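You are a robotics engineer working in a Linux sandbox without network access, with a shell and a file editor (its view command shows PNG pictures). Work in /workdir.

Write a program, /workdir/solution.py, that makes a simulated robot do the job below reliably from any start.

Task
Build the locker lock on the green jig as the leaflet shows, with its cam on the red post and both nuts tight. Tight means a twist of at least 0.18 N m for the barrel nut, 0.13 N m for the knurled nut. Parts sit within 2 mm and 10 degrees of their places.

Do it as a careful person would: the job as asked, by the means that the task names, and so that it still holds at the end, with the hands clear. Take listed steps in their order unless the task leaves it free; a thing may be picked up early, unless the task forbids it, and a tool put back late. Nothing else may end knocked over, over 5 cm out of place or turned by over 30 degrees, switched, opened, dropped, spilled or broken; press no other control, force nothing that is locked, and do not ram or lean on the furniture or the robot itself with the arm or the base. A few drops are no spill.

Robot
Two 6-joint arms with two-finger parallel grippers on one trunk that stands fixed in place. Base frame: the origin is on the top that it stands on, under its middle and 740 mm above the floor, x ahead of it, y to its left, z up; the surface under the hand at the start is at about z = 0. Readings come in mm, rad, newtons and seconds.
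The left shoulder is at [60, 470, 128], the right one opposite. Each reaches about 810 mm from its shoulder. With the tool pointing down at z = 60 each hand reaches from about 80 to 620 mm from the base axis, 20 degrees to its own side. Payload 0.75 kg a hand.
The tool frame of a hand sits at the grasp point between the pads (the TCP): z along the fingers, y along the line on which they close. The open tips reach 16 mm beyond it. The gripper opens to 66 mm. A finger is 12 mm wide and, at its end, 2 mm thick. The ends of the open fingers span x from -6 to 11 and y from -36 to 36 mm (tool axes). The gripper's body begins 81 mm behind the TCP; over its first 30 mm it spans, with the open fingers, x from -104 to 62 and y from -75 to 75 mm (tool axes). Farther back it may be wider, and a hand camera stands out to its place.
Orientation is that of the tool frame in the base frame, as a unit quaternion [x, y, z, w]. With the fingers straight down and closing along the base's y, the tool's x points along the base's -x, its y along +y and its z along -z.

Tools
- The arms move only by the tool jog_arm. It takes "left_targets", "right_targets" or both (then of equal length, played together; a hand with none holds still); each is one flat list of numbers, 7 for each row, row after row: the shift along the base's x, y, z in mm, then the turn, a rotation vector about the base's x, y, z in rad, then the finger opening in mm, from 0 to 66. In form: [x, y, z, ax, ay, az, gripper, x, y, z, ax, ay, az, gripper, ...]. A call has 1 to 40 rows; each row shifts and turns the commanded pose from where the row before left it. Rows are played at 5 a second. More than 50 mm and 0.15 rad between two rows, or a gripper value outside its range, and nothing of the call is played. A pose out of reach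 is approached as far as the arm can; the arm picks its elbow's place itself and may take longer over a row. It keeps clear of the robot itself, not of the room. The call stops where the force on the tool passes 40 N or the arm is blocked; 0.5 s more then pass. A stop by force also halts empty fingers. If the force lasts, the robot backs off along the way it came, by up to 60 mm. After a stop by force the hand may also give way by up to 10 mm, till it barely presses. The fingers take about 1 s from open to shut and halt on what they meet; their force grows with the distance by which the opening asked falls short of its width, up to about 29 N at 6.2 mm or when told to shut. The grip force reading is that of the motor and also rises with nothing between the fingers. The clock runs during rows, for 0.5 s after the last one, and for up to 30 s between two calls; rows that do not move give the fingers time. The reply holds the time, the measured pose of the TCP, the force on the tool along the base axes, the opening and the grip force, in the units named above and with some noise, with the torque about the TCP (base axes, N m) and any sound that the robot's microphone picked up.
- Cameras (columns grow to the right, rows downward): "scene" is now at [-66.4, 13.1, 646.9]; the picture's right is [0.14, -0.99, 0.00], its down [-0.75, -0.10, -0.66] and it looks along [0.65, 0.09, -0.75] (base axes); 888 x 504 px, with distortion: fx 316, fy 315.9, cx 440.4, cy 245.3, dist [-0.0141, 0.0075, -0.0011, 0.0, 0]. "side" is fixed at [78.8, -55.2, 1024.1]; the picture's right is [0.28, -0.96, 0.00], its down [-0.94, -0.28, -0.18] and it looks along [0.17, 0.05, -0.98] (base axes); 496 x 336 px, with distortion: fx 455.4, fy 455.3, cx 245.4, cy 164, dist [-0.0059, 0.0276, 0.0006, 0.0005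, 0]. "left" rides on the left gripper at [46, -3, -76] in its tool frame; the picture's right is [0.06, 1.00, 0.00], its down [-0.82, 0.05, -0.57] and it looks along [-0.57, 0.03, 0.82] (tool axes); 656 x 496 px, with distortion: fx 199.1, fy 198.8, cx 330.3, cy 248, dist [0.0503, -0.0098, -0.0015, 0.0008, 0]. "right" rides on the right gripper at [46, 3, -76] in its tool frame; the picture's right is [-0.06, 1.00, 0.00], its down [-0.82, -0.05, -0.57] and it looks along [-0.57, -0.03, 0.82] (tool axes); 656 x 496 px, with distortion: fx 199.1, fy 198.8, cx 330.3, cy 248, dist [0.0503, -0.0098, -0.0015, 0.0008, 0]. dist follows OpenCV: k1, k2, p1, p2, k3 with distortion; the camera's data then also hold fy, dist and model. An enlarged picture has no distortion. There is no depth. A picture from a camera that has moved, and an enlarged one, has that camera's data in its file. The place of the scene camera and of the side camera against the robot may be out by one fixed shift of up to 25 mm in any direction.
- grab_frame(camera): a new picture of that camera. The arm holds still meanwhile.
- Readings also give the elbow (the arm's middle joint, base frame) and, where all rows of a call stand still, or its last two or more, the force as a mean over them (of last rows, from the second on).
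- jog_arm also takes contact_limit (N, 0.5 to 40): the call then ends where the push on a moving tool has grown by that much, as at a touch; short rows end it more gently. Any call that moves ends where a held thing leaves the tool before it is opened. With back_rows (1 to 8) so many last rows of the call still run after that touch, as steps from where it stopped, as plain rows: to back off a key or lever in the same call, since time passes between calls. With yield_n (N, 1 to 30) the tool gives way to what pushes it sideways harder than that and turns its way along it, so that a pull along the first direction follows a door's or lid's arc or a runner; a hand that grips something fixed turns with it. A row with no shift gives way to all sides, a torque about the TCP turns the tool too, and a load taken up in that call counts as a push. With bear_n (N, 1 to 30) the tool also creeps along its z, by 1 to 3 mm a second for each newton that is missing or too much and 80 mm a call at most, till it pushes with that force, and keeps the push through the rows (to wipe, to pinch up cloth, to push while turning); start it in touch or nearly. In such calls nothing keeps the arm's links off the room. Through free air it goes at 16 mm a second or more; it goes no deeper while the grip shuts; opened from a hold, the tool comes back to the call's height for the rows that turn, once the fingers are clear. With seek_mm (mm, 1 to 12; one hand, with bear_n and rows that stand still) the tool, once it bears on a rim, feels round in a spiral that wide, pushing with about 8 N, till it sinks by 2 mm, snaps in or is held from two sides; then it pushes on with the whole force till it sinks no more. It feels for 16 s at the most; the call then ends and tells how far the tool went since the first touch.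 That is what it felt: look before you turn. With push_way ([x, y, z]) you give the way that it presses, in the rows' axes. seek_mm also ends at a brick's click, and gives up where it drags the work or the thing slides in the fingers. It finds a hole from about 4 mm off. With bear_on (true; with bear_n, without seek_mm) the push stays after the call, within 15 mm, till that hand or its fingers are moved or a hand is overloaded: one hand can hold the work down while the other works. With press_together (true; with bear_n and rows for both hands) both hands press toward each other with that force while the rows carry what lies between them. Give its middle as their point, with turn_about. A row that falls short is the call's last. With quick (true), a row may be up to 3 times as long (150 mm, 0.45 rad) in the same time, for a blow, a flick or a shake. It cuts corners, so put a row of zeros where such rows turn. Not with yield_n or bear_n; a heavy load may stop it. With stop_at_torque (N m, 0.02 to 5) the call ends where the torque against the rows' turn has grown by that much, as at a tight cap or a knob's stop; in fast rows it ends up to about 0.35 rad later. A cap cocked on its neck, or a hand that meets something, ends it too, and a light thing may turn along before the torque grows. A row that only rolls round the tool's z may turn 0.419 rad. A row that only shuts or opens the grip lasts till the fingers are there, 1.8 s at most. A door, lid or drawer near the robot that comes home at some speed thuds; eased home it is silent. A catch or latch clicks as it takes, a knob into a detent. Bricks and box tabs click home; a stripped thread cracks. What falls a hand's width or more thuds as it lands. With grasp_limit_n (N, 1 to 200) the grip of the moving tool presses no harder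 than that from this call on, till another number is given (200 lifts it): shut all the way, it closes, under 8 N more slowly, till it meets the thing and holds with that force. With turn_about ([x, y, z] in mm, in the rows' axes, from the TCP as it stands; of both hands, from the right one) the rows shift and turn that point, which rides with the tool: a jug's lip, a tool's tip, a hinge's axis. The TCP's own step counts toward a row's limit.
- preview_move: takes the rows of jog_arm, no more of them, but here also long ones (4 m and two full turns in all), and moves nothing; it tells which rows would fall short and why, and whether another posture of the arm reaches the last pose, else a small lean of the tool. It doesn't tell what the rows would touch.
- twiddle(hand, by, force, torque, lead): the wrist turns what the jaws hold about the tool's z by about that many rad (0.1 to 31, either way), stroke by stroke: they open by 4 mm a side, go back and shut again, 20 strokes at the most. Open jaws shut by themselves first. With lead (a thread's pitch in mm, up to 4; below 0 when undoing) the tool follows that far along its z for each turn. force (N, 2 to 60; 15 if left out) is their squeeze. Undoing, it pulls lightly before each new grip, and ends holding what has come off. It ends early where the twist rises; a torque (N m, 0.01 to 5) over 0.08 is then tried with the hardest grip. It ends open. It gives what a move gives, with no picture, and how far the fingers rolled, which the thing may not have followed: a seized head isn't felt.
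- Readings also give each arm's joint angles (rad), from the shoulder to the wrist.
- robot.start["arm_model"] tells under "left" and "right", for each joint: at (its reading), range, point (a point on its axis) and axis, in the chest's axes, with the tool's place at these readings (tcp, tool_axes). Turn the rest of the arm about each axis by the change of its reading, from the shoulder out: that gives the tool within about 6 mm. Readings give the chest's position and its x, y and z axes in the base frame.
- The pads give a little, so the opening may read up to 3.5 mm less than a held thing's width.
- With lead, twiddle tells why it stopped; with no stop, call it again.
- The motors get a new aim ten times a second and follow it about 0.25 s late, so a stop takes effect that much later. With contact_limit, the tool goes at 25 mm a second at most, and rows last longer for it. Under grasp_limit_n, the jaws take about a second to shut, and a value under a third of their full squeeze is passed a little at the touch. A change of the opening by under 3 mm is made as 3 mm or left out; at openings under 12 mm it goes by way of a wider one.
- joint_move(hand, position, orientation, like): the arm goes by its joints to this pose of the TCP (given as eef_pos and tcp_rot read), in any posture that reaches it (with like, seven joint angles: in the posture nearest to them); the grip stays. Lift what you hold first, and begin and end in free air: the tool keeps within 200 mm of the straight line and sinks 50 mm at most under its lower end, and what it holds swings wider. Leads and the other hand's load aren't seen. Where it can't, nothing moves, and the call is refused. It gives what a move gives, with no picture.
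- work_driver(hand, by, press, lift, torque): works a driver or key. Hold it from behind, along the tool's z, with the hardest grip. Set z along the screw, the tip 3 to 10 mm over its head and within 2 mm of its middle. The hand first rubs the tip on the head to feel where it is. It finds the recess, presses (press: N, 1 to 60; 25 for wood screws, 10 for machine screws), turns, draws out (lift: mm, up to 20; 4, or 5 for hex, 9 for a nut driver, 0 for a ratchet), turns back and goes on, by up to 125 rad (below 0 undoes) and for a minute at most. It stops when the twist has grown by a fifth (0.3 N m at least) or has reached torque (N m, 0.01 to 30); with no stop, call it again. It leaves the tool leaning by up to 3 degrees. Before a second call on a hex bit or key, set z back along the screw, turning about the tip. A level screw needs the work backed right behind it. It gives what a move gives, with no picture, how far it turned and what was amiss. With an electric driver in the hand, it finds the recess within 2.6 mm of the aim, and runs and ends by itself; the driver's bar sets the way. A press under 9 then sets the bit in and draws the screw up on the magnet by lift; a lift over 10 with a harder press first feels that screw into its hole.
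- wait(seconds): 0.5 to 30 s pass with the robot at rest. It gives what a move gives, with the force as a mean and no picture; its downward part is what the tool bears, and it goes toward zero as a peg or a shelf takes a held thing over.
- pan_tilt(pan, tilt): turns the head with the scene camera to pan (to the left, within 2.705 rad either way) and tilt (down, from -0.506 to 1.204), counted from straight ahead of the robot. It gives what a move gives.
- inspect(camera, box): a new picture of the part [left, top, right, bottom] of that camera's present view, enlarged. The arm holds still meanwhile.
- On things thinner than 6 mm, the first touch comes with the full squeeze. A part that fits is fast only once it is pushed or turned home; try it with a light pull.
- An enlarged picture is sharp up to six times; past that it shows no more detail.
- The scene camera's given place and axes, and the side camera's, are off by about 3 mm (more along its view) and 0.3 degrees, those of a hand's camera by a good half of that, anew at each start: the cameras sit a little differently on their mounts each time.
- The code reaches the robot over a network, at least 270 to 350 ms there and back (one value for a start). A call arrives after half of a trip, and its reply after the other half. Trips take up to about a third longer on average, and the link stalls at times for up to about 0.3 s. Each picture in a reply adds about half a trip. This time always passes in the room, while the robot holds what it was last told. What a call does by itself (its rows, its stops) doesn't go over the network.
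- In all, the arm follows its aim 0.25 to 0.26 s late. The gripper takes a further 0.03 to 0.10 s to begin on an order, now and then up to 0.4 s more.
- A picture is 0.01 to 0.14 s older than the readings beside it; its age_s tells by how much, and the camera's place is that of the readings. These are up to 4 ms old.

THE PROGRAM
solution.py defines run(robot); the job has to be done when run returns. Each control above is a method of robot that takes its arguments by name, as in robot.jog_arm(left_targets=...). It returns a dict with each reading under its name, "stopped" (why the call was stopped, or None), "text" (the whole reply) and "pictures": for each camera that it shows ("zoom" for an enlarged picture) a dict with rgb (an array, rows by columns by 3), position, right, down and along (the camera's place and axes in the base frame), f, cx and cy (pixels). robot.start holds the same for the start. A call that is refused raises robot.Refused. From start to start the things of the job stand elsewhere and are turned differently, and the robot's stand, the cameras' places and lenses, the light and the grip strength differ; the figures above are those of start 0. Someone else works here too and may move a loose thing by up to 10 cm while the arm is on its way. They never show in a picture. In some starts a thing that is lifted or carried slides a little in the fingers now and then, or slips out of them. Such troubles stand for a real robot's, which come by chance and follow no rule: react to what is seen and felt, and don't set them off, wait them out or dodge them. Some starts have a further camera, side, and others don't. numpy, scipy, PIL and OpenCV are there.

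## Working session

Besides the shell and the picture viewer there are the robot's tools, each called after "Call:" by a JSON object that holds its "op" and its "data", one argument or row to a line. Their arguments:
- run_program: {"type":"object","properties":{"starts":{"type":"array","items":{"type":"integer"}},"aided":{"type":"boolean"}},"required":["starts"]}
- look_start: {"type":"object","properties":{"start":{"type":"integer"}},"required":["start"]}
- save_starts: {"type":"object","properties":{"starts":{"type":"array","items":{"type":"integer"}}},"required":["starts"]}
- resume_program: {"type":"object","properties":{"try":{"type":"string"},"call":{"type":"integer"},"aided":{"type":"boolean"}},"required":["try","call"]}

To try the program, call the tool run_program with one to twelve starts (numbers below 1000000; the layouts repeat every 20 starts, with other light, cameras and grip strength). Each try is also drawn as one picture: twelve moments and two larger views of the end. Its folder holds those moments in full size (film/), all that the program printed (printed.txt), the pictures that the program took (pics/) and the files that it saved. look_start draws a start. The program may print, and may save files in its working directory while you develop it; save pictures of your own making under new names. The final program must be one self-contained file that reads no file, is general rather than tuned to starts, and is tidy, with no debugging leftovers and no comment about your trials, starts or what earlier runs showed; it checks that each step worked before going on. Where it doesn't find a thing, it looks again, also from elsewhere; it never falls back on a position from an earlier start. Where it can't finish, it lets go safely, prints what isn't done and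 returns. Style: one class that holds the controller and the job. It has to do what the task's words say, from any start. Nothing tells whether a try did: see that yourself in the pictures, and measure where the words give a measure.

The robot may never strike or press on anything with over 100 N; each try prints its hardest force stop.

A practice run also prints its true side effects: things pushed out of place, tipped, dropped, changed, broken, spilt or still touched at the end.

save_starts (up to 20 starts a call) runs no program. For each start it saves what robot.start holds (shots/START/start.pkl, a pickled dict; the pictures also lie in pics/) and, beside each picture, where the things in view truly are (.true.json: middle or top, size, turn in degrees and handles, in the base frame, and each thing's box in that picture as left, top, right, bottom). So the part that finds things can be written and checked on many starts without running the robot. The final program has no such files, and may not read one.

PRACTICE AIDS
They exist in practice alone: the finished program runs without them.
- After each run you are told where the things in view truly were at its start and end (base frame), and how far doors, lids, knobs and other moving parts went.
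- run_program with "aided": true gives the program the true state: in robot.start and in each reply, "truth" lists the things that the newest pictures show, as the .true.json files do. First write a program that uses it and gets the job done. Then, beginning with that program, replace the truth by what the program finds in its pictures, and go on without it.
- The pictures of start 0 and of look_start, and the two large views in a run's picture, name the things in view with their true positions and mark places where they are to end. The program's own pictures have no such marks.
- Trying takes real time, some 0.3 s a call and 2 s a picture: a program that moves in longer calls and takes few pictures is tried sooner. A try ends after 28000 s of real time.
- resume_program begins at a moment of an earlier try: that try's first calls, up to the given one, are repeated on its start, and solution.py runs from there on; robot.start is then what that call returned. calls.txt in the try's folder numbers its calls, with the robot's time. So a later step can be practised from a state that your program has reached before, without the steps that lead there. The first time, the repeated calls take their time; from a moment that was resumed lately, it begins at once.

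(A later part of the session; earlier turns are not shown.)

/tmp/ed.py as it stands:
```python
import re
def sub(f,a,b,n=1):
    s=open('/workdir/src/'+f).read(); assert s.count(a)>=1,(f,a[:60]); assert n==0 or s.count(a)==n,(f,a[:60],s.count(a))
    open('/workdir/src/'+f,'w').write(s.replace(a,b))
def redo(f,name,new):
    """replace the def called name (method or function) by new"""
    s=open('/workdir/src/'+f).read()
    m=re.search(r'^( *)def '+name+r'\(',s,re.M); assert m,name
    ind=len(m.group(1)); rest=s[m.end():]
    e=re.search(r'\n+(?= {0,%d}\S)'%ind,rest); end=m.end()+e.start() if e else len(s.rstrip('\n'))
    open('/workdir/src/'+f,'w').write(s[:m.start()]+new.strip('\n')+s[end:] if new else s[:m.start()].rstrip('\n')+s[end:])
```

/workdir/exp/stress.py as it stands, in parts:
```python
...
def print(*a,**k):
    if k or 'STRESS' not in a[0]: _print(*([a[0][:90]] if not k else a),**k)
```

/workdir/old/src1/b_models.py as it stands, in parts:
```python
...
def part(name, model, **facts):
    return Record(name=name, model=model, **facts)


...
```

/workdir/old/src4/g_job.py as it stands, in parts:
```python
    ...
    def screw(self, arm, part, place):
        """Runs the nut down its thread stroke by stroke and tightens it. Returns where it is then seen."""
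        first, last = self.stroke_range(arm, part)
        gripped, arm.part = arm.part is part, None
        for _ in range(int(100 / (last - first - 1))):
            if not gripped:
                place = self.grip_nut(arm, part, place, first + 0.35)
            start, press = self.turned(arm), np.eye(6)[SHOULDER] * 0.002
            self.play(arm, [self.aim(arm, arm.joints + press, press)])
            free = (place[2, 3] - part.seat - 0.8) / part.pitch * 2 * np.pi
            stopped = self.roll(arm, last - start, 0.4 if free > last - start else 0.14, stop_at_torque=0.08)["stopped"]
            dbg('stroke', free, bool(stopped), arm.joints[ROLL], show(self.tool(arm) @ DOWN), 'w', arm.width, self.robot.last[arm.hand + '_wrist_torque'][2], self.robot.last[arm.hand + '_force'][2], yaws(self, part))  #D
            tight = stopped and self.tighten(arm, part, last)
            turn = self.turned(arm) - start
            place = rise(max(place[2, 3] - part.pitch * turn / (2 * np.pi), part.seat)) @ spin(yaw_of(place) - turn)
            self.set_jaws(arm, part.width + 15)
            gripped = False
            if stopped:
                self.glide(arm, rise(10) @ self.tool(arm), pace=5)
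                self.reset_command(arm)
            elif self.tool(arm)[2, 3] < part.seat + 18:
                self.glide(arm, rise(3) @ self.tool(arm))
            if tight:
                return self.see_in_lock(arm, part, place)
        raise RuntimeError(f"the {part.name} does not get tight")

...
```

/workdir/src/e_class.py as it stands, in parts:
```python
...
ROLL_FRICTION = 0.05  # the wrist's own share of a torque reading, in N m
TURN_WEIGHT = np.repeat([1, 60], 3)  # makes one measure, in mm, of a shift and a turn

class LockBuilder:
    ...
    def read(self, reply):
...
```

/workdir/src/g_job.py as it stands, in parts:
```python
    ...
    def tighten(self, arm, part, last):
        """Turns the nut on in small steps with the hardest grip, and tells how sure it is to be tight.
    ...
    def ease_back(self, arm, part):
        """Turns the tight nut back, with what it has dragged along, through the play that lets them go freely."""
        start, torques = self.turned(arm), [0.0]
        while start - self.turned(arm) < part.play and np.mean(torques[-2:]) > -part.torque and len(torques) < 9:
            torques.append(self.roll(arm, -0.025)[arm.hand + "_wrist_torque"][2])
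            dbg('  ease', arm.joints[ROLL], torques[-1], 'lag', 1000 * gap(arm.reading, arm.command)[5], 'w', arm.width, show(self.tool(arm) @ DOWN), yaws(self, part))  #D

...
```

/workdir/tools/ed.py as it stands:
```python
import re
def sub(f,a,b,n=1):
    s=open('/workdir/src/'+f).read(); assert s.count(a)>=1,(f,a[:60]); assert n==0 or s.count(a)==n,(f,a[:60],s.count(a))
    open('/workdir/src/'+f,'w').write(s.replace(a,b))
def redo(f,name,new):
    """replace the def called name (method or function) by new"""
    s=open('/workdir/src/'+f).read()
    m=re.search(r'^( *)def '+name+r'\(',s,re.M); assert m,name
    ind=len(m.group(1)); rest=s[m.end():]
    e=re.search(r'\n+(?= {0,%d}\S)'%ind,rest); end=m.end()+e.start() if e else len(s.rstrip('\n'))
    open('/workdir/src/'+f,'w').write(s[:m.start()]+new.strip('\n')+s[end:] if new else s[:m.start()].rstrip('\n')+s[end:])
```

Call:
{"op": "run_program", "data": {
  "starts": [100,101,102,103,104,105,106,107,108,109,110,111]
}}

```text
start 100: the program ran to its end; ended at 907 s after 547 calls; force stops 0; side effects: none; picture: runs/033_start100/film.png
truly, at the start (base frame, mm): locker plug middle [173.0, 222.0, 17.0], turned -6.0 degrees; threaded barrel middle [219.0, 237.0, 9.0], turned 173.0 degrees; door plate middle [337.0, 238.0, 21.0], turned -112.0 degrees; large washer middle [277.0, -140.0, 20.0], turned -80.0 degrees; drive washer middle [287.0, -194.0, 20.0], turned -80.0 degrees; locking cam middle [314.0, -245.0, 21.0], turned -80.0 degrees; barrel nut middle [420.0, -125.0, 4.0], turned -144.0 degrees; knurled nut middle [421.0, -323.0, 5.0], turned -96.0 degrees; locker parts board middle [363.0, 228.0, 10.0], turned -112.0 degrees; washer board middle [312.0, -190.0,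 10.0], turned -80.0 degrees; leaflet middle [593.0, -98.0, 133.0], turned -82.0 degrees; sealed carton middle [670.0, 424.0, 98.0], turned -99.0 degrees; sealed carton middle [670.0, 430.0, 33.0], turned -94.0 degrees
truly, at the end (base frame, mm): locker plug middle [315.0, -10.0, 46.0], turned -92.0 degrees; threaded barrel middle [314.0, -10.0, 40.0], turned -99.0 degrees; door plate middle [315.0, -10.0, 35.0], turned -90.0 degrees; large washer middle [314.0, -10.0, 38.0], turned -78.0 degrees; drive washer middle [315.0, -10.0, 50.0], turned -92.0 degrees; locking cam middle [337.0, -10.0, 52.0], turned -89.0 degrees; barrel nut middle [314.0, -10.0, 42.0], turned -23.0 degrees; knurled nut middle [315.0, -10.0, 58.0], turned 62.0 degrees; locker parts board middle [363.0, 228.0, 10.0], turned -112.0 degrees; washer board middle [312.0, -190.0, 10.0], turned -80.0 degrees; sealed carton middle [670.0, 424.0, 98.0], turned -99.0 degrees; sealed carton middle [670.0, -460.0, 33.0], turned -86.0 degrees; sealed carton middle [670.0, 430.0, 33.0], turned -94.0 degrees; leaflet middle [593.0, -98.0, 133.0], turned -82.0 degrees
The lock is built.

start 101: the program ran to its end; ended at 981 s after 563 calls; force stops 0; side effects: none; picture: runs/033_start101/film.png
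truly, at the start (base frame, mm): locker plug middle [236.0, 18.0, 25.0], turned 93.0 degrees; threaded barrel middle [101.0, 151.0, 9.0], turned 30.0 degrees; door plate middle [196.0, 226.0, 21.0], turned -89.0 degrees; large washer middle [158.0, -158.0, 20.0], turned -106.0 degrees; drive washer middle [143.0, -211.0, 20.0], turned -106.0 degrees; locking cam middle [146.0, -269.0, 21.0], turned -106.0 degrees; barrel nut middle [345.0, 162.0, 4.0], turned 103.0 degrees; knurled nut middle [200.0, -36.0, 13.0], turned 121.0 degrees; leaflet middle [507.0, 51.0, 133.0], turned -84.0 degrees; locker parts board middle [224.0, 227.0, 10.0], turned -89.0 degrees; washer board middle [168.0, -218.0, 10.0], turned -106.0 degrees; sealed carton middle [570.0, 424.0, 98.0], turned -99.0 degrees; sealed carton middle [570.0, 430.0, 33.0], turned -94.0 degrees
truly, at the end (base frame, mm): locker plug middle [215.0, -10.0, 46.0], turned 86.0 degrees; threaded barrel middle [215.0, -10.0, 40.0], turned 81.0 degrees; door plate middle [215.0, -10.0, 35.0], turned -90.0 degrees; large washer middle [215.0, -10.0, 38.0], turned -107.0 degrees; drive washer middle [215.0, -10.0, 50.0], turned -95.0 degrees; locking cam middle [238.0, -12.0, 52.0], turned -95.0 degrees; barrel nut middle [215.0, -10.0, 42.0], turned 160.0 degrees; knurled nut middle [215.0, -10.0, 58.0], turned -143.0 degrees; sealed carton middle [570.0, 424.0, 98.0], turned -99.0 degrees; sealed carton middle [570.0, -460.0, 33.0], turned -86.0 degrees; sealed carton middle [570.0, 430.0, 33.0], turned -94.0 degrees; locker parts board middle [224.0, 227.0, 10.0], turned -89.0 degrees; washer board middle [168.0, -218.0, 10.0], turned -106.0 degrees; sealed carton middle [570.0, -775.0, 33.0], turned -94.0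 degrees
Setback: the barrel is not where it was.
The lock is built.

start 102: the program ran to its end; ended at 879 s after 571 calls; force stops 0; side effects: none; picture: runs/033_start102/film.png
truly, at the start (base frame, mm): locker plug middle [274.0, 179.0, 27.0], turned -89.0 degrees; threaded barrel middle [333.0, 132.0, 9.0], turned -1.0 degrees; door plate middle [190.0, 248.0, 21.0], turned -88.0 degrees; large washer middle [297.0, -84.0, 20.0], turned -83.0 degrees; drive washer middle [304.0, -139.0, 20.0], turned -83.0 degrees; locking cam middle [329.0, -191.0, 21.0], turned -83.0 degrees; barrel nut middle [161.0, -293.0, 4.0], turned -121.0 degrees; knurled nut middle [143.0, 10.0, 5.0], turned -113.0 degrees; washer board middle [330.0, -136.0, 10.0], turned -83.0 degrees; leaflet middle [515.0, -16.0, 133.0], turned -88.0 degrees; locker parts board middle [218.0, 249.0, 10.0], turned -88.0 degrees
truly, at the end (base frame, mm): locker plug middle [265.0, 40.0, 46.0], turned -90.0 degrees; threaded barrel middle [265.0, 40.0, 40.0], turned 81.0 degrees; door plate middle [265.0, 40.0, 35.0], turned -90.0 degrees; large washer middle [265.0, 40.0, 38.0], turned -79.0 degrees; drive washer middle [265.0, 40.0, 50.0], turned -91.0 degrees; locking cam middle [288.0, 42.0, 52.0], turned -87.0 degrees; barrel nut middle [265.0, 40.0, 42.0], turned 39.0 degrees; knurled nut middle [265.0, 40.0, 58.0], turned -12.0 degrees; sealed carton middle [620.0, 474.0, 98.0], turned -99.0 degrees; sealed carton middle [620.0, 480.0, 33.0], turned -94.0 degrees; locker parts board middle [218.0, 249.0, 10.0], turned -88.0 degrees; sealed carton middle [620.0, -410.0, 33.0], turned -86.0 degrees; washer board middle [330.0, -136.0, 10.0], turned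 -83.0 degrees; sealed carton middle [620.0, -725.0, 33.0], turned -94.0 degrees
The lock is built.

start 103: the program ran to its end; ended at 1017 s after 586 calls; force stops 0; side effects: none; picture: runs/033_start103/film.png
truly, at the start (base frame, mm): locker plug middle [249.0, 88.0, 8.0], turned 179.0 degrees; threaded barrel middle [420.0, 270.0, 9.0], turned -11.0 degrees; door plate middle [180.0, 202.0, 21.0], turned -87.0 degrees; large washer middle [273.0, -172.0, 20.0], turned -111.0 degrees; drive washer middle [253.0, -224.0, 20.0], turned -111.0 degrees; locking cam middle [251.0, -282.0, 21.0], turned -111.0 degrees; barrel nut middle [353.0, -48.0, 4.0], turned 154.0 degrees; knurled nut middle [271.0, 33.0, 15.0], turned 148.0 degrees; leaflet middle [517.0, -72.0, 133.0], turned -94.0 degrees; washer board middle [277.0, -233.0, 10.0], turned -111.0 degrees; locker parts board middle [208.0, 203.0, 10.0], turned -87.0 degrees; sealed carton middle [570.0, 424.0, 98.0], turned -99.0 degrees; sealed carton middle [570.0, 430.0, 33.0], turned -94.0 degrees
truly, at the end (base frame, mm): locker plug middle [215.0, -10.0, 46.0], turned 88.0 degrees; threaded barrel middle [215.0, -10.0, 40.0], turned 81.0 degrees; door plate middle [215.0, -10.0, 35.0], turned -90.0 degrees; large washer middle [216.0, -11.0, 38.0], turned -109.0 degrees; drive washer middle [215.0, -10.0, 50.0], turned -92.0 degrees; locking cam middle [238.0, -9.0, 52.0], turned -89.0 degrees; barrel nut middle [215.0, -10.0, 42.0], turned -81.0 degrees; knurled nut middle [215.0, -10.0, 58.0], turned -109.0 degrees; sealed carton middle [570.0, 424.0, 98.0], turned -99.0 degrees; sealed carton middle [570.0, -460.0, 33.0], turned -86.0 degrees; sealed carton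 middle [570.0, 430.0, 33.0], turned -94.0 degrees; washer board middle [277.0, -233.0, 10.0], turned -111.0 degrees; locker parts board middle [208.0, 203.0, 10.0], turned -87.0 degrees; sealed carton middle [570.0, -775.0, 33.0], turned -94.0 degrees; leaflet middle [517.0, -72.0, 133.0], turned -94.0 degrees
The lock is built.

start 104: the program ran to its end; ended at 1123 s after 955 calls; force stops 0; side effects: none; picture: runs/033_start104/film.png
truly, at the start (base frame, mm): locker plug middle [16.0, 181.0, 17.0], turned 164.0 degrees; threaded barrel middle [80.0, 347.0, 15.0], turned -20.0 degrees; door plate middle [91.0, 253.0, 21.0], turned -93.0 degrees; large washer middle [110.0, -120.0, 20.0], turned -90.0 degrees; drive washer middle [110.0, -175.0, 20.0], turned -90.0 degrees; locking cam middle [128.0, -230.0, 21.0], turned -90.0 degrees; barrel nut middle [188.0, -49.0, 4.0], turned -29.0 degrees; knurled nut middle [-18.0, -135.0, 5.0], turned -27.0 degrees; leaflet middle [353.0, 105.0, 133.0], turned -94.0 degrees; sealed carton middle [470.0, 474.0, 98.0], turned -99.0 degrees; sealed carton middle [470.0, 480.0, 33.0], turned -94.0 degrees; washer board middle [136.0, -175.0, 10.0], turned -90.0 degrees; locker parts board middle [119.0, 251.0, 10.0], turned -93.0 degrees
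truly, at the end (base frame, mm): locker plug middle [115.0, 40.0, 46.0], turned 87.0 degrees; threaded barrel middle [115.0, 40.0, 40.0], turned 82.0 degrees; door plate middle [115.0, 40.0, 35.0], turned -90.0 degrees; large washer middle [115.0, 41.0, 38.0], turned -91.0 degrees; drive washer middle [115.0, 40.0, 50.0], turned -93.0 degrees; locking cam middle [138.0, 40.0, 52.0], turned -90.0 degrees; barrel nut middle [115.0, 40.0, 42.0], turned -21.0 degrees; knurled nut middle [115.0, 40.0, 58.0], turned 164.0 degrees; sealed carton middle [470.0, 474.0, 98.0], turned -99.0 degrees; sealed carton middle [470.0, -410.0, 33.0], turned -86.0 degrees; sealed carton middle [470.0, 480.0, 33.0], turned -94.0 degrees; sealed carton middle [470.0, -725.0, 33.0], turned -94.0 degrees; locker parts board middle [119.0, 250.0, 10.0], turned -93.0 degrees; leaflet middle [353.0, 105.0, 133.0], turned -94.0 degrees; washer board middle [136.0, -175.0, 10.0], turned -90.0 degrees
Setback: the barrel has moved.
The lock is built.

start 105: the program ran to its end; ended at 959 s after 674 calls; force stops 0; side effects: none; picture: runs/033_start105/film.png
truly, at the start (base frame, mm): locker plug middle [214.0, 135.0, 27.0], turned 72.0 degrees; threaded barrel middle [189.0, 356.0, 9.0], turned -141.0 degrees; door plate middle [151.0, 161.0, 21.0], turned -90.0 degrees; large washer middle [179.0, -179.0, 20.0], turned -93.0 degrees; drive washer middle [176.0, -234.0, 20.0], turned -93.0 degrees; locking cam middle [191.0, -290.0, 21.0], turned -93.0 degrees; barrel nut middle [247.0, -115.0, 4.0], turned 87.0 degrees; knurled nut middle [-8.0, -120.0, 5.0], turned -150.0 degrees; leaflet middle [430.0, 77.0, 133.0], turned -101.0 degrees; locker parts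 board middle [179.0, 161.0, 10.0], turned -90.0 degrees; washer board middle [202.0, -236.0, 10.0], turned -93.0 degrees; sealed carton middle [520.0, 424.0, 98.0], turned -99.0 degrees; sealed carton middle [520.0, 430.0, 33.0], turned -94.0 degrees; sealed carton middle [520.0, -460.0, 33.0], turned -86.0 degrees
truly, at the end (base frame, mm): locker plug middle [165.0, -10.0, 46.0], turned 87.0 degrees; threaded barrel middle [164.0, -10.0, 40.0], turned -98.0 degrees; door plate middle [165.0, -10.0, 35.0], turned -90.0 degrees; large washer middle [165.0, -10.0, 38.0], turned -92.0 degrees; drive washer middle [165.0, -10.0, 50.0], turned -96.0 degrees; locking cam middle [187.0, -10.0, 52.0], turned -90.0 degrees; barrel nut middle [164.0, -10.0, 42.0], turned -138.0 degrees; knurled nut middle [165.0, -10.0, 58.0], turned -64.0 degrees; sealed carton middle [520.0, 424.0, 98.0], turned -99.0 degrees; sealed carton middle [520.0, 430.0, 33.0], turned -94.0 degrees; sealed carton middle [520.0, -460.0, 33.0], turned -86.0 degrees; washer board middle [202.0, -236.0, 10.0], turned -93.0 degrees; sealed carton middle [520.0, -775.0, 33.0], turned -94.0 degrees; locker parts board middle [179.0, 161.0, 10.0], turned -90.0 degrees; leaflet middle [430.0, 77.0, 133.0], turned -101.0 degrees
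Setback: the drive washer does not go on.
Setback: the knurled nut is not where it was.
The lock is built.

start 106: the program ran to its end; ended at 809 s after 491 calls; force stops 0; side effects: none; picture: runs/033_start106/film.png
truly, at the start (base frame, mm): locker plug middle [362.0, 57.0, 17.0], turned -116.0 degrees; threaded barrel middle [365.0, 160.0, 9.0], turned 30.0 degrees; door plate middle [146.0, 244.0, 21.0], turned -74.0 degrees; large washer middle [204.0, -144.0, 20.0], turned -87.0 degrees; drive washer middle [207.0, -199.0, 20.0], turned -87.0 degrees; locking cam middle [228.0, -253.0, 21.0], turned -87.0 degrees; barrel nut middle [348.0, -51.0, 4.0], turned -123.0 degrees; knurled nut middle [338.0, -104.0, 5.0], turned 144.0 degrees; leaflet middle [560.0, 106.0, 133.0], turned -85.0 degrees; washer board middle [232.0, -198.0, 10.0], turned -87.0 degrees; locker parts board middle [173.0, 252.0, 10.0], turned -74.0 degrees
truly, at the end (base frame, mm): locker plug middle [265.0, 40.0, 46.0], turned -93.0 degrees; threaded barrel middle [265.0, 40.0, 40.0], turned 82.0 degrees; door plate middle [265.0, 40.0, 35.0], turned -90.0 degrees; large washer middle [265.0, 40.0, 38.0], turned -87.0 degrees; drive washer middle [265.0, 40.0, 50.0], turned -94.0 degrees; locking cam middle [288.0, 40.0, 52.0], turned -89.0 degrees; barrel nut middle [265.0, 40.0, 42.0], turned -20.0 degrees; knurled nut middle [265.0, 40.0, 58.0], turned -89.0 degrees; sealed carton middle [620.0, 474.0, 98.0], turned -99.0 degrees; sealed carton middle [620.0, 480.0, 33.0], turned -94.0 degrees; sealed carton middle [620.0, -410.0, 33.0], turned -86.0 degrees; locker parts board middle [173.0, 252.0, 10.0], turned -74.0 degrees; washer board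 middle [232.0, -198.0, 10.0], turned -87.0 degrees; sealed carton middle [620.0, -725.0, 33.0], turned -94.0 degrees; leaflet middle [560.0, 106.0, 133.0], turned -85.0 degrees
The lock is built.

start 107: the program ran to its end; ended at 855 s after 517 calls; force stops 0; side effects: none; picture: runs/033_start107/film.png
truly, at the start (base frame, mm): locker plug middle [217.0, 144.0, 27.0], turned 126.0 degrees; threaded barrel middle [296.0, -91.0, 9.0], turned 38.0 degrees; door plate middle [180.0, 196.0, 21.0], turned -117.0 degrees; large washer middle [87.0, -186.0, 20.0], turned -64.0 degrees; drive washer middle [111.0, -235.0, 20.0], turned -64.0 degrees; locking cam middle [152.0, -277.0, 21.0], turned -64.0 degrees; barrel nut middle [314.0, -174.0, 4.0], turned -57.0 degrees; knurled nut middle [343.0, -294.0, 5.0], turned -36.0 degrees; locker parts board middle [205.0, 183.0, 10.0], turned -117.0 degrees; leaflet middle [508.0, -19.0, 133.0], turned -87.0 degrees; washer board middle [135.0, -224.0, 10.0], turned -64.0 degrees; sealed carton middle [570.0, -460.0, 33.0], turned -86.0 degrees
truly, at the end (base frame, mm): locker plug middle [215.0, -10.0, 46.0], turned 88.0 degrees; threaded barrel middle [215.0, -10.0, 40.0], turned -98.0 degrees; door plate middle [215.0, -10.0, 35.0], turned -89.0 degrees; large washer middle [216.0, -10.0, 38.0], turned -165.0 degrees; drive washer middle [215.0, -10.0, 50.0], turned -92.0 degrees; locking cam middle [238.0, -9.0, 52.0], turned -88.0 degrees; barrel nut middle [215.0, -10.0, 42.0], turned 104.0 degrees; knurled nut middle [215.0, -10.0, 58.0], turned 123.0 degrees; sealed carton middle [570.0, 424.0, 98.0], turned -99.0 degrees; sealed carton middle [570.0, -460.0, 33.0], turned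 -86.0 degrees; sealed carton middle [570.0, 430.0, 33.0], turned -94.0 degrees; locker parts board middle [205.0, 183.0, 10.0], turned -117.0 degrees; washer board middle [135.0, -224.0, 10.0], turned -64.0 degrees; sealed carton middle [570.0, -775.0, 33.0], turned -94.0 degrees
The lock is built.

start 108: the program ran to its end; ended at 766 s after 479 calls; force stops 0; side effects: none; picture: runs/033_start108/film.png
truly, at the start (base frame, mm): locker plug middle [410.0, 69.0, 17.0], turned -51.0 degrees; threaded barrel middle [226.0, -14.0, 9.0], turned 65.0 degrees; door plate middle [307.0, 190.0, 21.0], turned -90.0 degrees; large washer middle [341.0, -133.0, 20.0], turned -103.0 degrees; drive washer middle [328.0, -186.0, 20.0], turned -103.0 degrees; locking cam middle [333.0, -244.0, 21.0], turned -103.0 degrees; barrel nut middle [177.0, 90.0, 4.0], turned 35.0 degrees; knurled nut middle [200.0, -75.0, 5.0], turned 81.0 degrees; locker parts board middle [335.0, 190.0, 10.0], turned -90.0 degrees; washer board middle [353.0, -192.0, 10.0], turned -103.0 degrees; leaflet middle [591.0, -33.0, 133.0], turned -99.0 degrees
truly, at the end (base frame, mm): locker plug middle [315.0, -10.0, 46.0], turned -94.0 degrees; threaded barrel middle [315.0, -10.0, 40.0], turned 82.0 degrees; door plate middle [315.0, -10.0, 35.0], turned -90.0 degrees; large washer middle [315.0, -10.0, 38.0], turned -74.0 degrees; drive washer middle [315.0, -10.0, 50.0], turned -97.0 degrees; locking cam middle [338.0, -10.0, 52.0], turned -90.0 degrees; barrel nut middle [315.0, -10.0, 42.0], turned 158.0 degrees; knurled nut middle [315.0, -10.0, 58.0], turned 179.0 degrees; washer board middle [353.0, -192.0, 10.0], turned -103.0 degrees; locker parts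 board middle [335.0, 190.0, 10.0], turned -90.0 degrees; sealed carton middle [670.0, 424.0, 98.0], turned -99.0 degrees; sealed carton middle [670.0, -460.0, 33.0], turned -86.0 degrees; sealed carton middle [670.0, 430.0, 33.0], turned -94.0 degrees
The lock is built.

start 109: the program ran to its end; ended at 1304 s after 742 calls; force stops 0; side effects: none; picture: runs/033_start109/film.png
truly, at the start (base frame, mm): locker plug middle [208.0, 322.0, 8.0], turned 67.0 degrees; threaded barrel middle [283.0, 45.0, 15.0], turned -128.0 degrees; door plate middle [242.0, 200.0, 21.0], turned -54.0 degrees; large washer middle [119.0, -116.0, 20.0], turned -104.0 degrees; drive washer middle [105.0, -169.0, 20.0], turned -104.0 degrees; locking cam middle [110.0, -227.0, 21.0], turned -104.0 degrees; barrel nut middle [128.0, -168.0, 14.0], turned 136.0 degrees; knurled nut middle [298.0, -382.0, 5.0], turned -83.0 degrees; leaflet middle [493.0, -96.0, 133.0], turned -93.0 degrees; locker parts board middle [265.0, 216.0, 10.0], turned -54.0 degrees; sealed carton middle [570.0, 424.0, 98.0], turned -99.0 degrees; washer board middle [130.0, -175.0, 10.0], turned -104.0 degrees; sealed carton middle [570.0, 430.0, 33.0], turned -94.0 degrees
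truly, at the end (base frame, mm): locker plug middle [215.0, -10.0, 46.0], turned -94.0 degrees; threaded barrel middle [215.0, -10.0, 40.0], turned -98.0 degrees; door plate middle [215.0, -10.0, 35.0], turned -90.0 degrees; large washer middle [215.0, -9.0, 38.0], turned -155.0 degrees; drive washer middle [215.0, -10.0, 50.0], turned -95.0 degrees; locking cam middle [238.0, -10.0, 52.0], turned -91.0 degrees; barrel nut middle [215.0, -10.0, 42.0], turned 163.0 degrees; knurled nut middle [215.0, -10.0, 58.0], turned 72.0 degrees; sealed carton middle [570.0, 424.0, 98.0], turned -99.0 degrees; sealed carton middle [570.0, -460.0, 33.0], turned -86.0 degrees; sealed carton middle [570.0, 430.0, 33.0], turned -94.0 degrees; locker parts board middle [265.0, 216.0, 10.0], turned -54.0 degrees; sealed carton middle [570.0, -775.0, 33.0], turned -94.0 degrees; washer board middle [130.0, -175.0, 10.0], turned -104.0 degrees; leaflet middle [493.0, -96.0, 133.0], turned -93.0 degrees
Setback: the door plate slipped out of the fingers.
Setback: the large washer slipped out of the fingers.
Setback: the large washer is not where it was.
Setback: the large washer slipped out of the fingers.
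The lock is built.

start 110: the program ran to its end; ended at 881 s after 519 calls; force stops 0; side effects: none; picture: runs/033_start110/film.png
truly, at the start (base frame, mm): locker plug middle [308.0, 320.0, 17.0], turned -109.0 degrees; threaded barrel middle [135.0, 32.0, 9.0], turned 140.0 degrees; door plate middle [262.0, 176.0, 21.0], turned -103.0 degrees; large washer middle [94.0, -152.0, 20.0], turned -82.0 degrees; drive washer middle [101.0, -207.0, 20.0], turned -82.0 degrees; locking cam middle [127.0, -259.0, 21.0], turned -82.0 degrees; barrel nut middle [323.0, -240.0, 4.0], turned -27.0 degrees; knurled nut middle [273.0, 12.0, 13.0], turned 22.0 degrees; leaflet middle [490.0, -3.0, 133.0], turned -91.0 degrees; locker parts board middle [289.0, 170.0, 10.0], turned -103.0 degrees; washer board middle [127.0, -203.0, 10.0], turned -82.0 degrees; sealed carton middle [570.0, 424.0, 98.0], turned -99.0 degrees; sealed carton middle [570.0, 430.0, 33.0], turned -94.0 degrees
truly, at the end (base frame, mm): locker plug middle [215.0, -10.0, 46.0], turned -93.0 degrees; threaded barrel middle [215.0, -10.0, 40.0], turned -99.0 degrees; door plate middle [215.0, -10.0, 35.0], turned -90.0 degrees; large washer middle [215.0, -10.0, 38.0], turned -84.0 degrees; drive washer middle [215.0, -10.0, 50.0], turned -95.0 degrees; locking cam middle [238.0, -10.0, 52.0], turned -91.0 degrees; barrel nut middle [215.0, -10.0, 42.0], turned 94.0 degrees; knurled nut middle [215.0, -10.0, 58.0], turned 180.0 degrees; sealed carton middle [570.0, 424.0, 98.0], turned -99.0 degrees; sealed carton middle [570.0, -460.0, 33.0], turned -86.0 degrees; sealed carton middle [570.0, 430.0, 33.0], turned -94.0 degrees; locker parts board middle [289.0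, 170.0, 10.0], turned -103.0 degrees; washer board middle [127.0, -203.0, 10.0], turned -82.0 degrees; sealed carton middle [570.0, -775.0, 33.0], turned -94.0 degrees
Setback: the cam slipped out of the fingers.
The lock is built.

start 111: the program ran to its end; ended at 1007 s after 618 calls; force stops 0; side effects: none; picture: runs/033_start111/film.png
truly, at the start (base frame, mm): locker plug middle [356.0, 103.0, 17.0], turned 35.0 degrees; threaded barrel middle [452.0, -20.0, 9.0], turned -148.0 degrees; door plate middle [203.0, 166.0, 21.0], turned -74.0 degrees; large washer middle [368.0, -184.0, 20.0], turned -110.0 degrees; drive washer middle [349.0, -236.0, 20.0], turned -110.0 degrees; locking cam middle [348.0, -294.0, 21.0], turned -110.0 degrees; barrel nut middle [97.0, -47.0, 4.0], turned 70.0 degrees; knurled nut middle [219.0, -51.0, 5.0], turned 6.0 degrees; locker parts board middle [230.0, 174.0, 10.0], turned -74.0 degrees; washer board middle [374.0, -244.0, 10.0], turned -110.0 degrees; leaflet middle [615.0, -17.0, 133.0], turned -88.0 degrees
truly, at the end (base frame, mm): locker plug middle [315.0, -10.0, 46.0], turned 87.0 degrees; threaded barrel middle [315.0, -10.0, 40.0], turned -99.0 degrees; door plate middle [315.0, -10.0, 35.0], turned -90.0 degrees; large washer middle [315.0, -10.0, 38.0], turned -110.0 degrees; drive washer middle [315.0, -10.0, 50.0], turned -95.0 degrees; locking cam middle [338.0, -10.0, 52.0], turned -90.0 degrees; barrel nut middle [315.0, -10.0, 42.0], turned 162.0 degrees; knurled nut middle [315.0, -10.0, 58.0], turned 108.0 degrees; washer board middle [374.0, -244.0, 10.0], turned -110.0 degrees; sealed carton middle [670.0, 424.0, 98.0], turned -99.0 degrees; sealed carton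 middle [670.0, -460.0, 33.0], turned -86.0 degrees; sealed carton middle [670.0, 430.0, 33.0], turned -94.0 degrees; locker parts board middle [230.0, 174.0, 10.0], turned -74.0 degrees
Setback: the barrel does not go on.
The lock is built.
```

View /workdir/runs/033_start109/film.png

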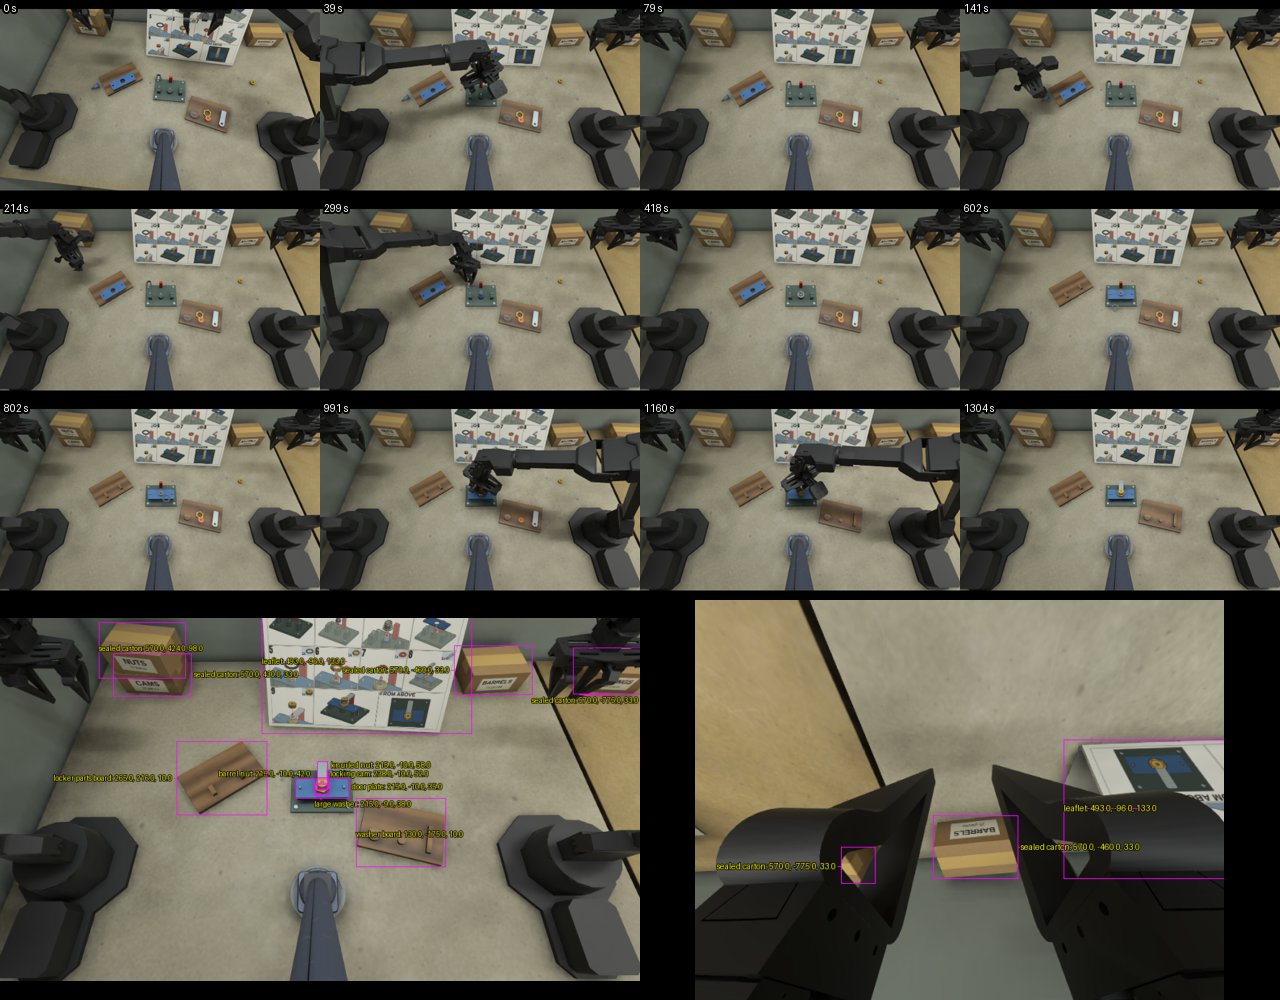

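```bash
cd /workdir; ls runs/033_start109 runs/033_start109/film; ls runs/033_start109/pics | tail -8; tail -30 runs/033_start109/calls.txt | cut -c1-220
```

```text
runs/033_start109:
calls.txt
film
film.png
pics
printed.txt
solution.py

runs/033_start109/film:
00_0s.png
01_39s.png
02_79s.png
03_141s.png
04_214s.png
05_299s.png
06_418s.png
07_602s.png
08_802s.png
09_991s.png
10_1160s.png
11_1304s.png
750_zoom.json
750_zoom.png
758_zoom.json
758_zoom.png
765_zoom.json
765_zoom.png
797_zoom.json
797_zoom.png
713 1263.2 s jog_arm
714 1268.1 s jog_arm
715 1269.5 s jog_arm
716 1270.5 s jog_arm
717 1271.7 s jog_arm
718 1272.7 s jog_arm
719 1273.7 s jog_arm
720 1274.7 s jog_arm
721 1275.7 s jog_arm
722 1276.8 s jog_arm
723 1277.8 s jog_arm
724 1278.8 s jog_arm
725 1279.9 s jog_arm
726 1280.9 s jog_arm
727 1281.9 s jog_arm
728 1283.0 s jog_arm
729 1284.0 s jog_arm
730 1285.0 s jog_arm
731 1286.0 s jog_arm
732 1287.1 s jog_arm
733 1288.1 s jog_arm
734 1289.2 s jog_arm
735 1290.2 s jog_arm
736 1291.2 s jog_arm
737 1292.9 s jog_arm
738 1294.7 s jog_arm
739 1295.7 s joint_move
740 1296.0 s inspect
741 1298.7 s jog_arm
742 1303.4 s jog_arm
```

```bash
cd /workdir && grep -n -A52 "def tighten" src/g_job.py
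```

```text
437:    def tighten(self, arm, part, last):
438-        """Turns the nut on in small steps with the hardest grip, and tells how sure it is to be tight.
439-
440-        That is 1 at about twice the twist that it needs, and a half if the jaws slip round it at an ample twist.
441-        """
442-        self.jog(arm, [np.zeros(6)] * 3, grasp_limit_n=200)
443-        torques, most = [0.0] * 3, 0.0
444-        while self.turned(arm) < last + 0.1 and len(torques) < 22 and np.mean(torques[-4:]) > most - 0.05:
445-            torques.append(self.roll(arm, 0.03)[arm.hand + "_wrist_torque"][2] - ROLL_FRICTION)
446-            most = max(most, np.mean(torques[-4:]))
447-            dbg('  tighten', arm.joints[ROLL], torques[-1] + ROLL_FRICTION, 'lag', 1000 * gap(arm.reading, arm.command)[5], 'w', arm.width, show(self.tool(arm) @ DOWN), yaws(self, part))  #D
448-            if np.mean(torques[-2:]) > 1.9 * part.torque:
449-                return 1.0
450-        return 0.5 * (most > 1.15 * part.torque)
451-
452-    def ease_back(self, arm, part):
453-        """Turns the tight nut back, with what it has dragged along, through the play that lets them go freely."""
454-        start, torques = self.turned(arm), [0.0]
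455-        while start - self.turned(arm) < part.play and np.mean(torques[-2:]) > -part.torque and len(torques) < 9:
456-            torques.append(self.roll(arm, -0.025)[arm.hand + "_wrist_torque"][2])
457-            dbg('  ease', arm.joints[ROLL], torques[-1], 'lag', 1000 * gap(arm.reading, arm.command)[5], 'w', arm.width, show(self.tool(arm) @ DOWN), yaws(self, part))  #D
458-
459-    def screw(self, arm, part, place):
460-        """Runs the nut down its thread stroke by stroke and tightens it. Returns where it is then seen."""
461-        first, last = self.stroke_range(arm, part)
462-        gripped, arm.part, tight, idle = arm.part is part, None, 0.0, 0.0
463-        for _ in range(int(100 / (last - first - 1))):
464-            if not gripped:
465-                place = self.grip_nut(arm, part, place, first + 0.35)
466-            start, press = self.turned(arm), np.eye(6)[SHOULDER] * 0.002
467-            self.play(arm, [self.aim(arm, arm.joints + press, press)])
468-            free = (place[2, 3] - part.seat - 0.8) / part.pitch * 2 * np.pi
469-            stopped = self.roll(arm, last - start, 0.4 if free > last - start else 0.14, stop_at_torque=0.08)["stopped"]
470-            dbg('stroke', free, bool(stopped), arm.joints[ROLL], show(self.tool(arm) @ DOWN), 'w', arm.width, self.robot.last[arm.hand + '_wrist_torque'][2], self.robot.last[arm.hand + '_force'][2], yaws(self, part))  #D
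471-            tight = tight + self.tighten(arm, part, last) if stopped else 0.0
472-            if tight >= 1:
473-                self.ease_back(arm, part)
474-            turn = self.turned(arm) - start
475-            place = rise(max(place[2, 3] - part.pitch * turn / (2 * np.pi), part.seat)) @ spin(yaw_of(place) - turn)
476-            self.set_jaws(arm, part.width + 15)
477-            gripped = False
478-            if stopped:
479-                self.glide(arm, rise(10) @ self.tool(arm), pace=5)
480-                self.reset_command(arm)
481-            elif self.tool(arm)[2, 3] < part.seat + 18:
482-                self.glide(arm, rise(3) @ self.tool(arm))
483-            if tight >= 1:
484-                return self.see_in_lock(arm, part, place)
485-            idle = idle + turn if free < 0 and not stopped else 0.0
486-            if idle > 6 * np.pi:
487-                self.lying[part.name] = place @ part.flip
488-                raise RuntimeError(f"the {part.name} finds no thread and has to be turned over")
489-        raise RuntimeError(f"the {part.name} does not get tight")
```

```bash
cd /workdir && python - <<'EOF'
exec(open('tools/ed.py').read())
f='g_job.py'
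sub(f,'''        """Turns the nut on in small steps with the hardest grip, and tells how sure it is to be tight.

        That is 1 at about twice the twist that it needs, and a half if the jaws slip round it at an ample twist.
        """
''','''        """Turns the nut on with the hardest grip till it is firm or the jaws slip round it. Returns the twist."""
''')
sub(f,'''            if np.mean(torques[-2:]) > 1.9 * part.torque:
                return 1.0
        return 0.5 * (most > 1.15 * part.torque)
''','''            if np.mean(torques[-2:]) > FIRM * part.torque:
                return np.mean(torques[-2:])
        return most
''')
sub(f,'gripped, arm.part, tight, idle = arm.part is part, None, 0.0, 0.0','gripped, arm.part, twists, idle = arm.part is part, None, [0.0], 0.0')
sub(f,'''            tight = tight + self.tighten(arm, part, last) if stopped else 0.0
            if tight >= 1:
                self.ease_back(arm, part)
''','''            twists = sorted([*twists, self.tighten(arm, part, last)]) if stopped else [0.0]
            tight = stopped and (twists[-1] > FIRM * part.torque or twists[-2] > AMPLE * part.torque)
            if tight:
                self.ease_back(arm, part)
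''')
sub(f,'''            if tight >= 1:
                return self.see_in_lock''','''            if tight:
                print(f"The {part.name} is tight at {twists[-1]:.2f} N m.")
                return self.see_in_lock''')
sub('e_class.py','''TURN_WEIGHT = ''','''FIRM, AMPLE = 1.9, 1.15  # a nut is tight once it has borne so many times its least twist: once, or on two strokes
TURN_WEIGHT = ''')
EOF
python tools/build.py final && awk 'length>120 {print FNR": "$0}' solution.py; diff old/final8.py solution.py; rm -rf old/src9; cp -r src old/src9; cp solution.py old/final9.py
```

```text
1837 lines
smoke ok
755a756
> FIRM, AMPLE = 1.9, 1.15  # a nut is tight once it has borne so many times its least twist: once, or on two strokes
1645,1648c1646
<         """Turns the nut on in small steps with the hardest grip, and tells how sure it is to be tight.
< 
<         That is 1 at about twice the twist that it needs, and a half if the jaws slip round it at an ample twist.
<         """
---
>         """Turns the nut on with the hardest grip till it is firm or the jaws slip round it. Returns the twist."""
1654,1656c1652,1654
<             if np.mean(torques[-2:]) > 1.9 * part.torque:
<                 return 1.0
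<         return 0.5 * (most > 1.15 * part.torque)
---
>             if np.mean(torques[-2:]) > FIRM * part.torque:
>                 return np.mean(torques[-2:])
>         return most
1667c1665
<         gripped, arm.part, tight, idle = arm.part is part, None, 0.0, 0.0
---
>         gripped, arm.part, twists, idle = arm.part is part, None, [0.0], 0.0
1675,1676c1673,1675
<             tight = tight + self.tighten(arm, part, last) if stopped else 0.0
<             if tight >= 1:
---
>             twists = sorted([*twists, self.tighten(arm, part, last)]) if stopped else [0.0]
>             tight = stopped and (twists[-1] > FIRM * part.torque or twists[-2] > AMPLE * part.torque)
>             if tight:
1687c1686,1687
<             if tight >= 1:
---
>             if tight:
>                 print(f"The {part.name} is tight at {twists[-1]:.2f} N m.")
```

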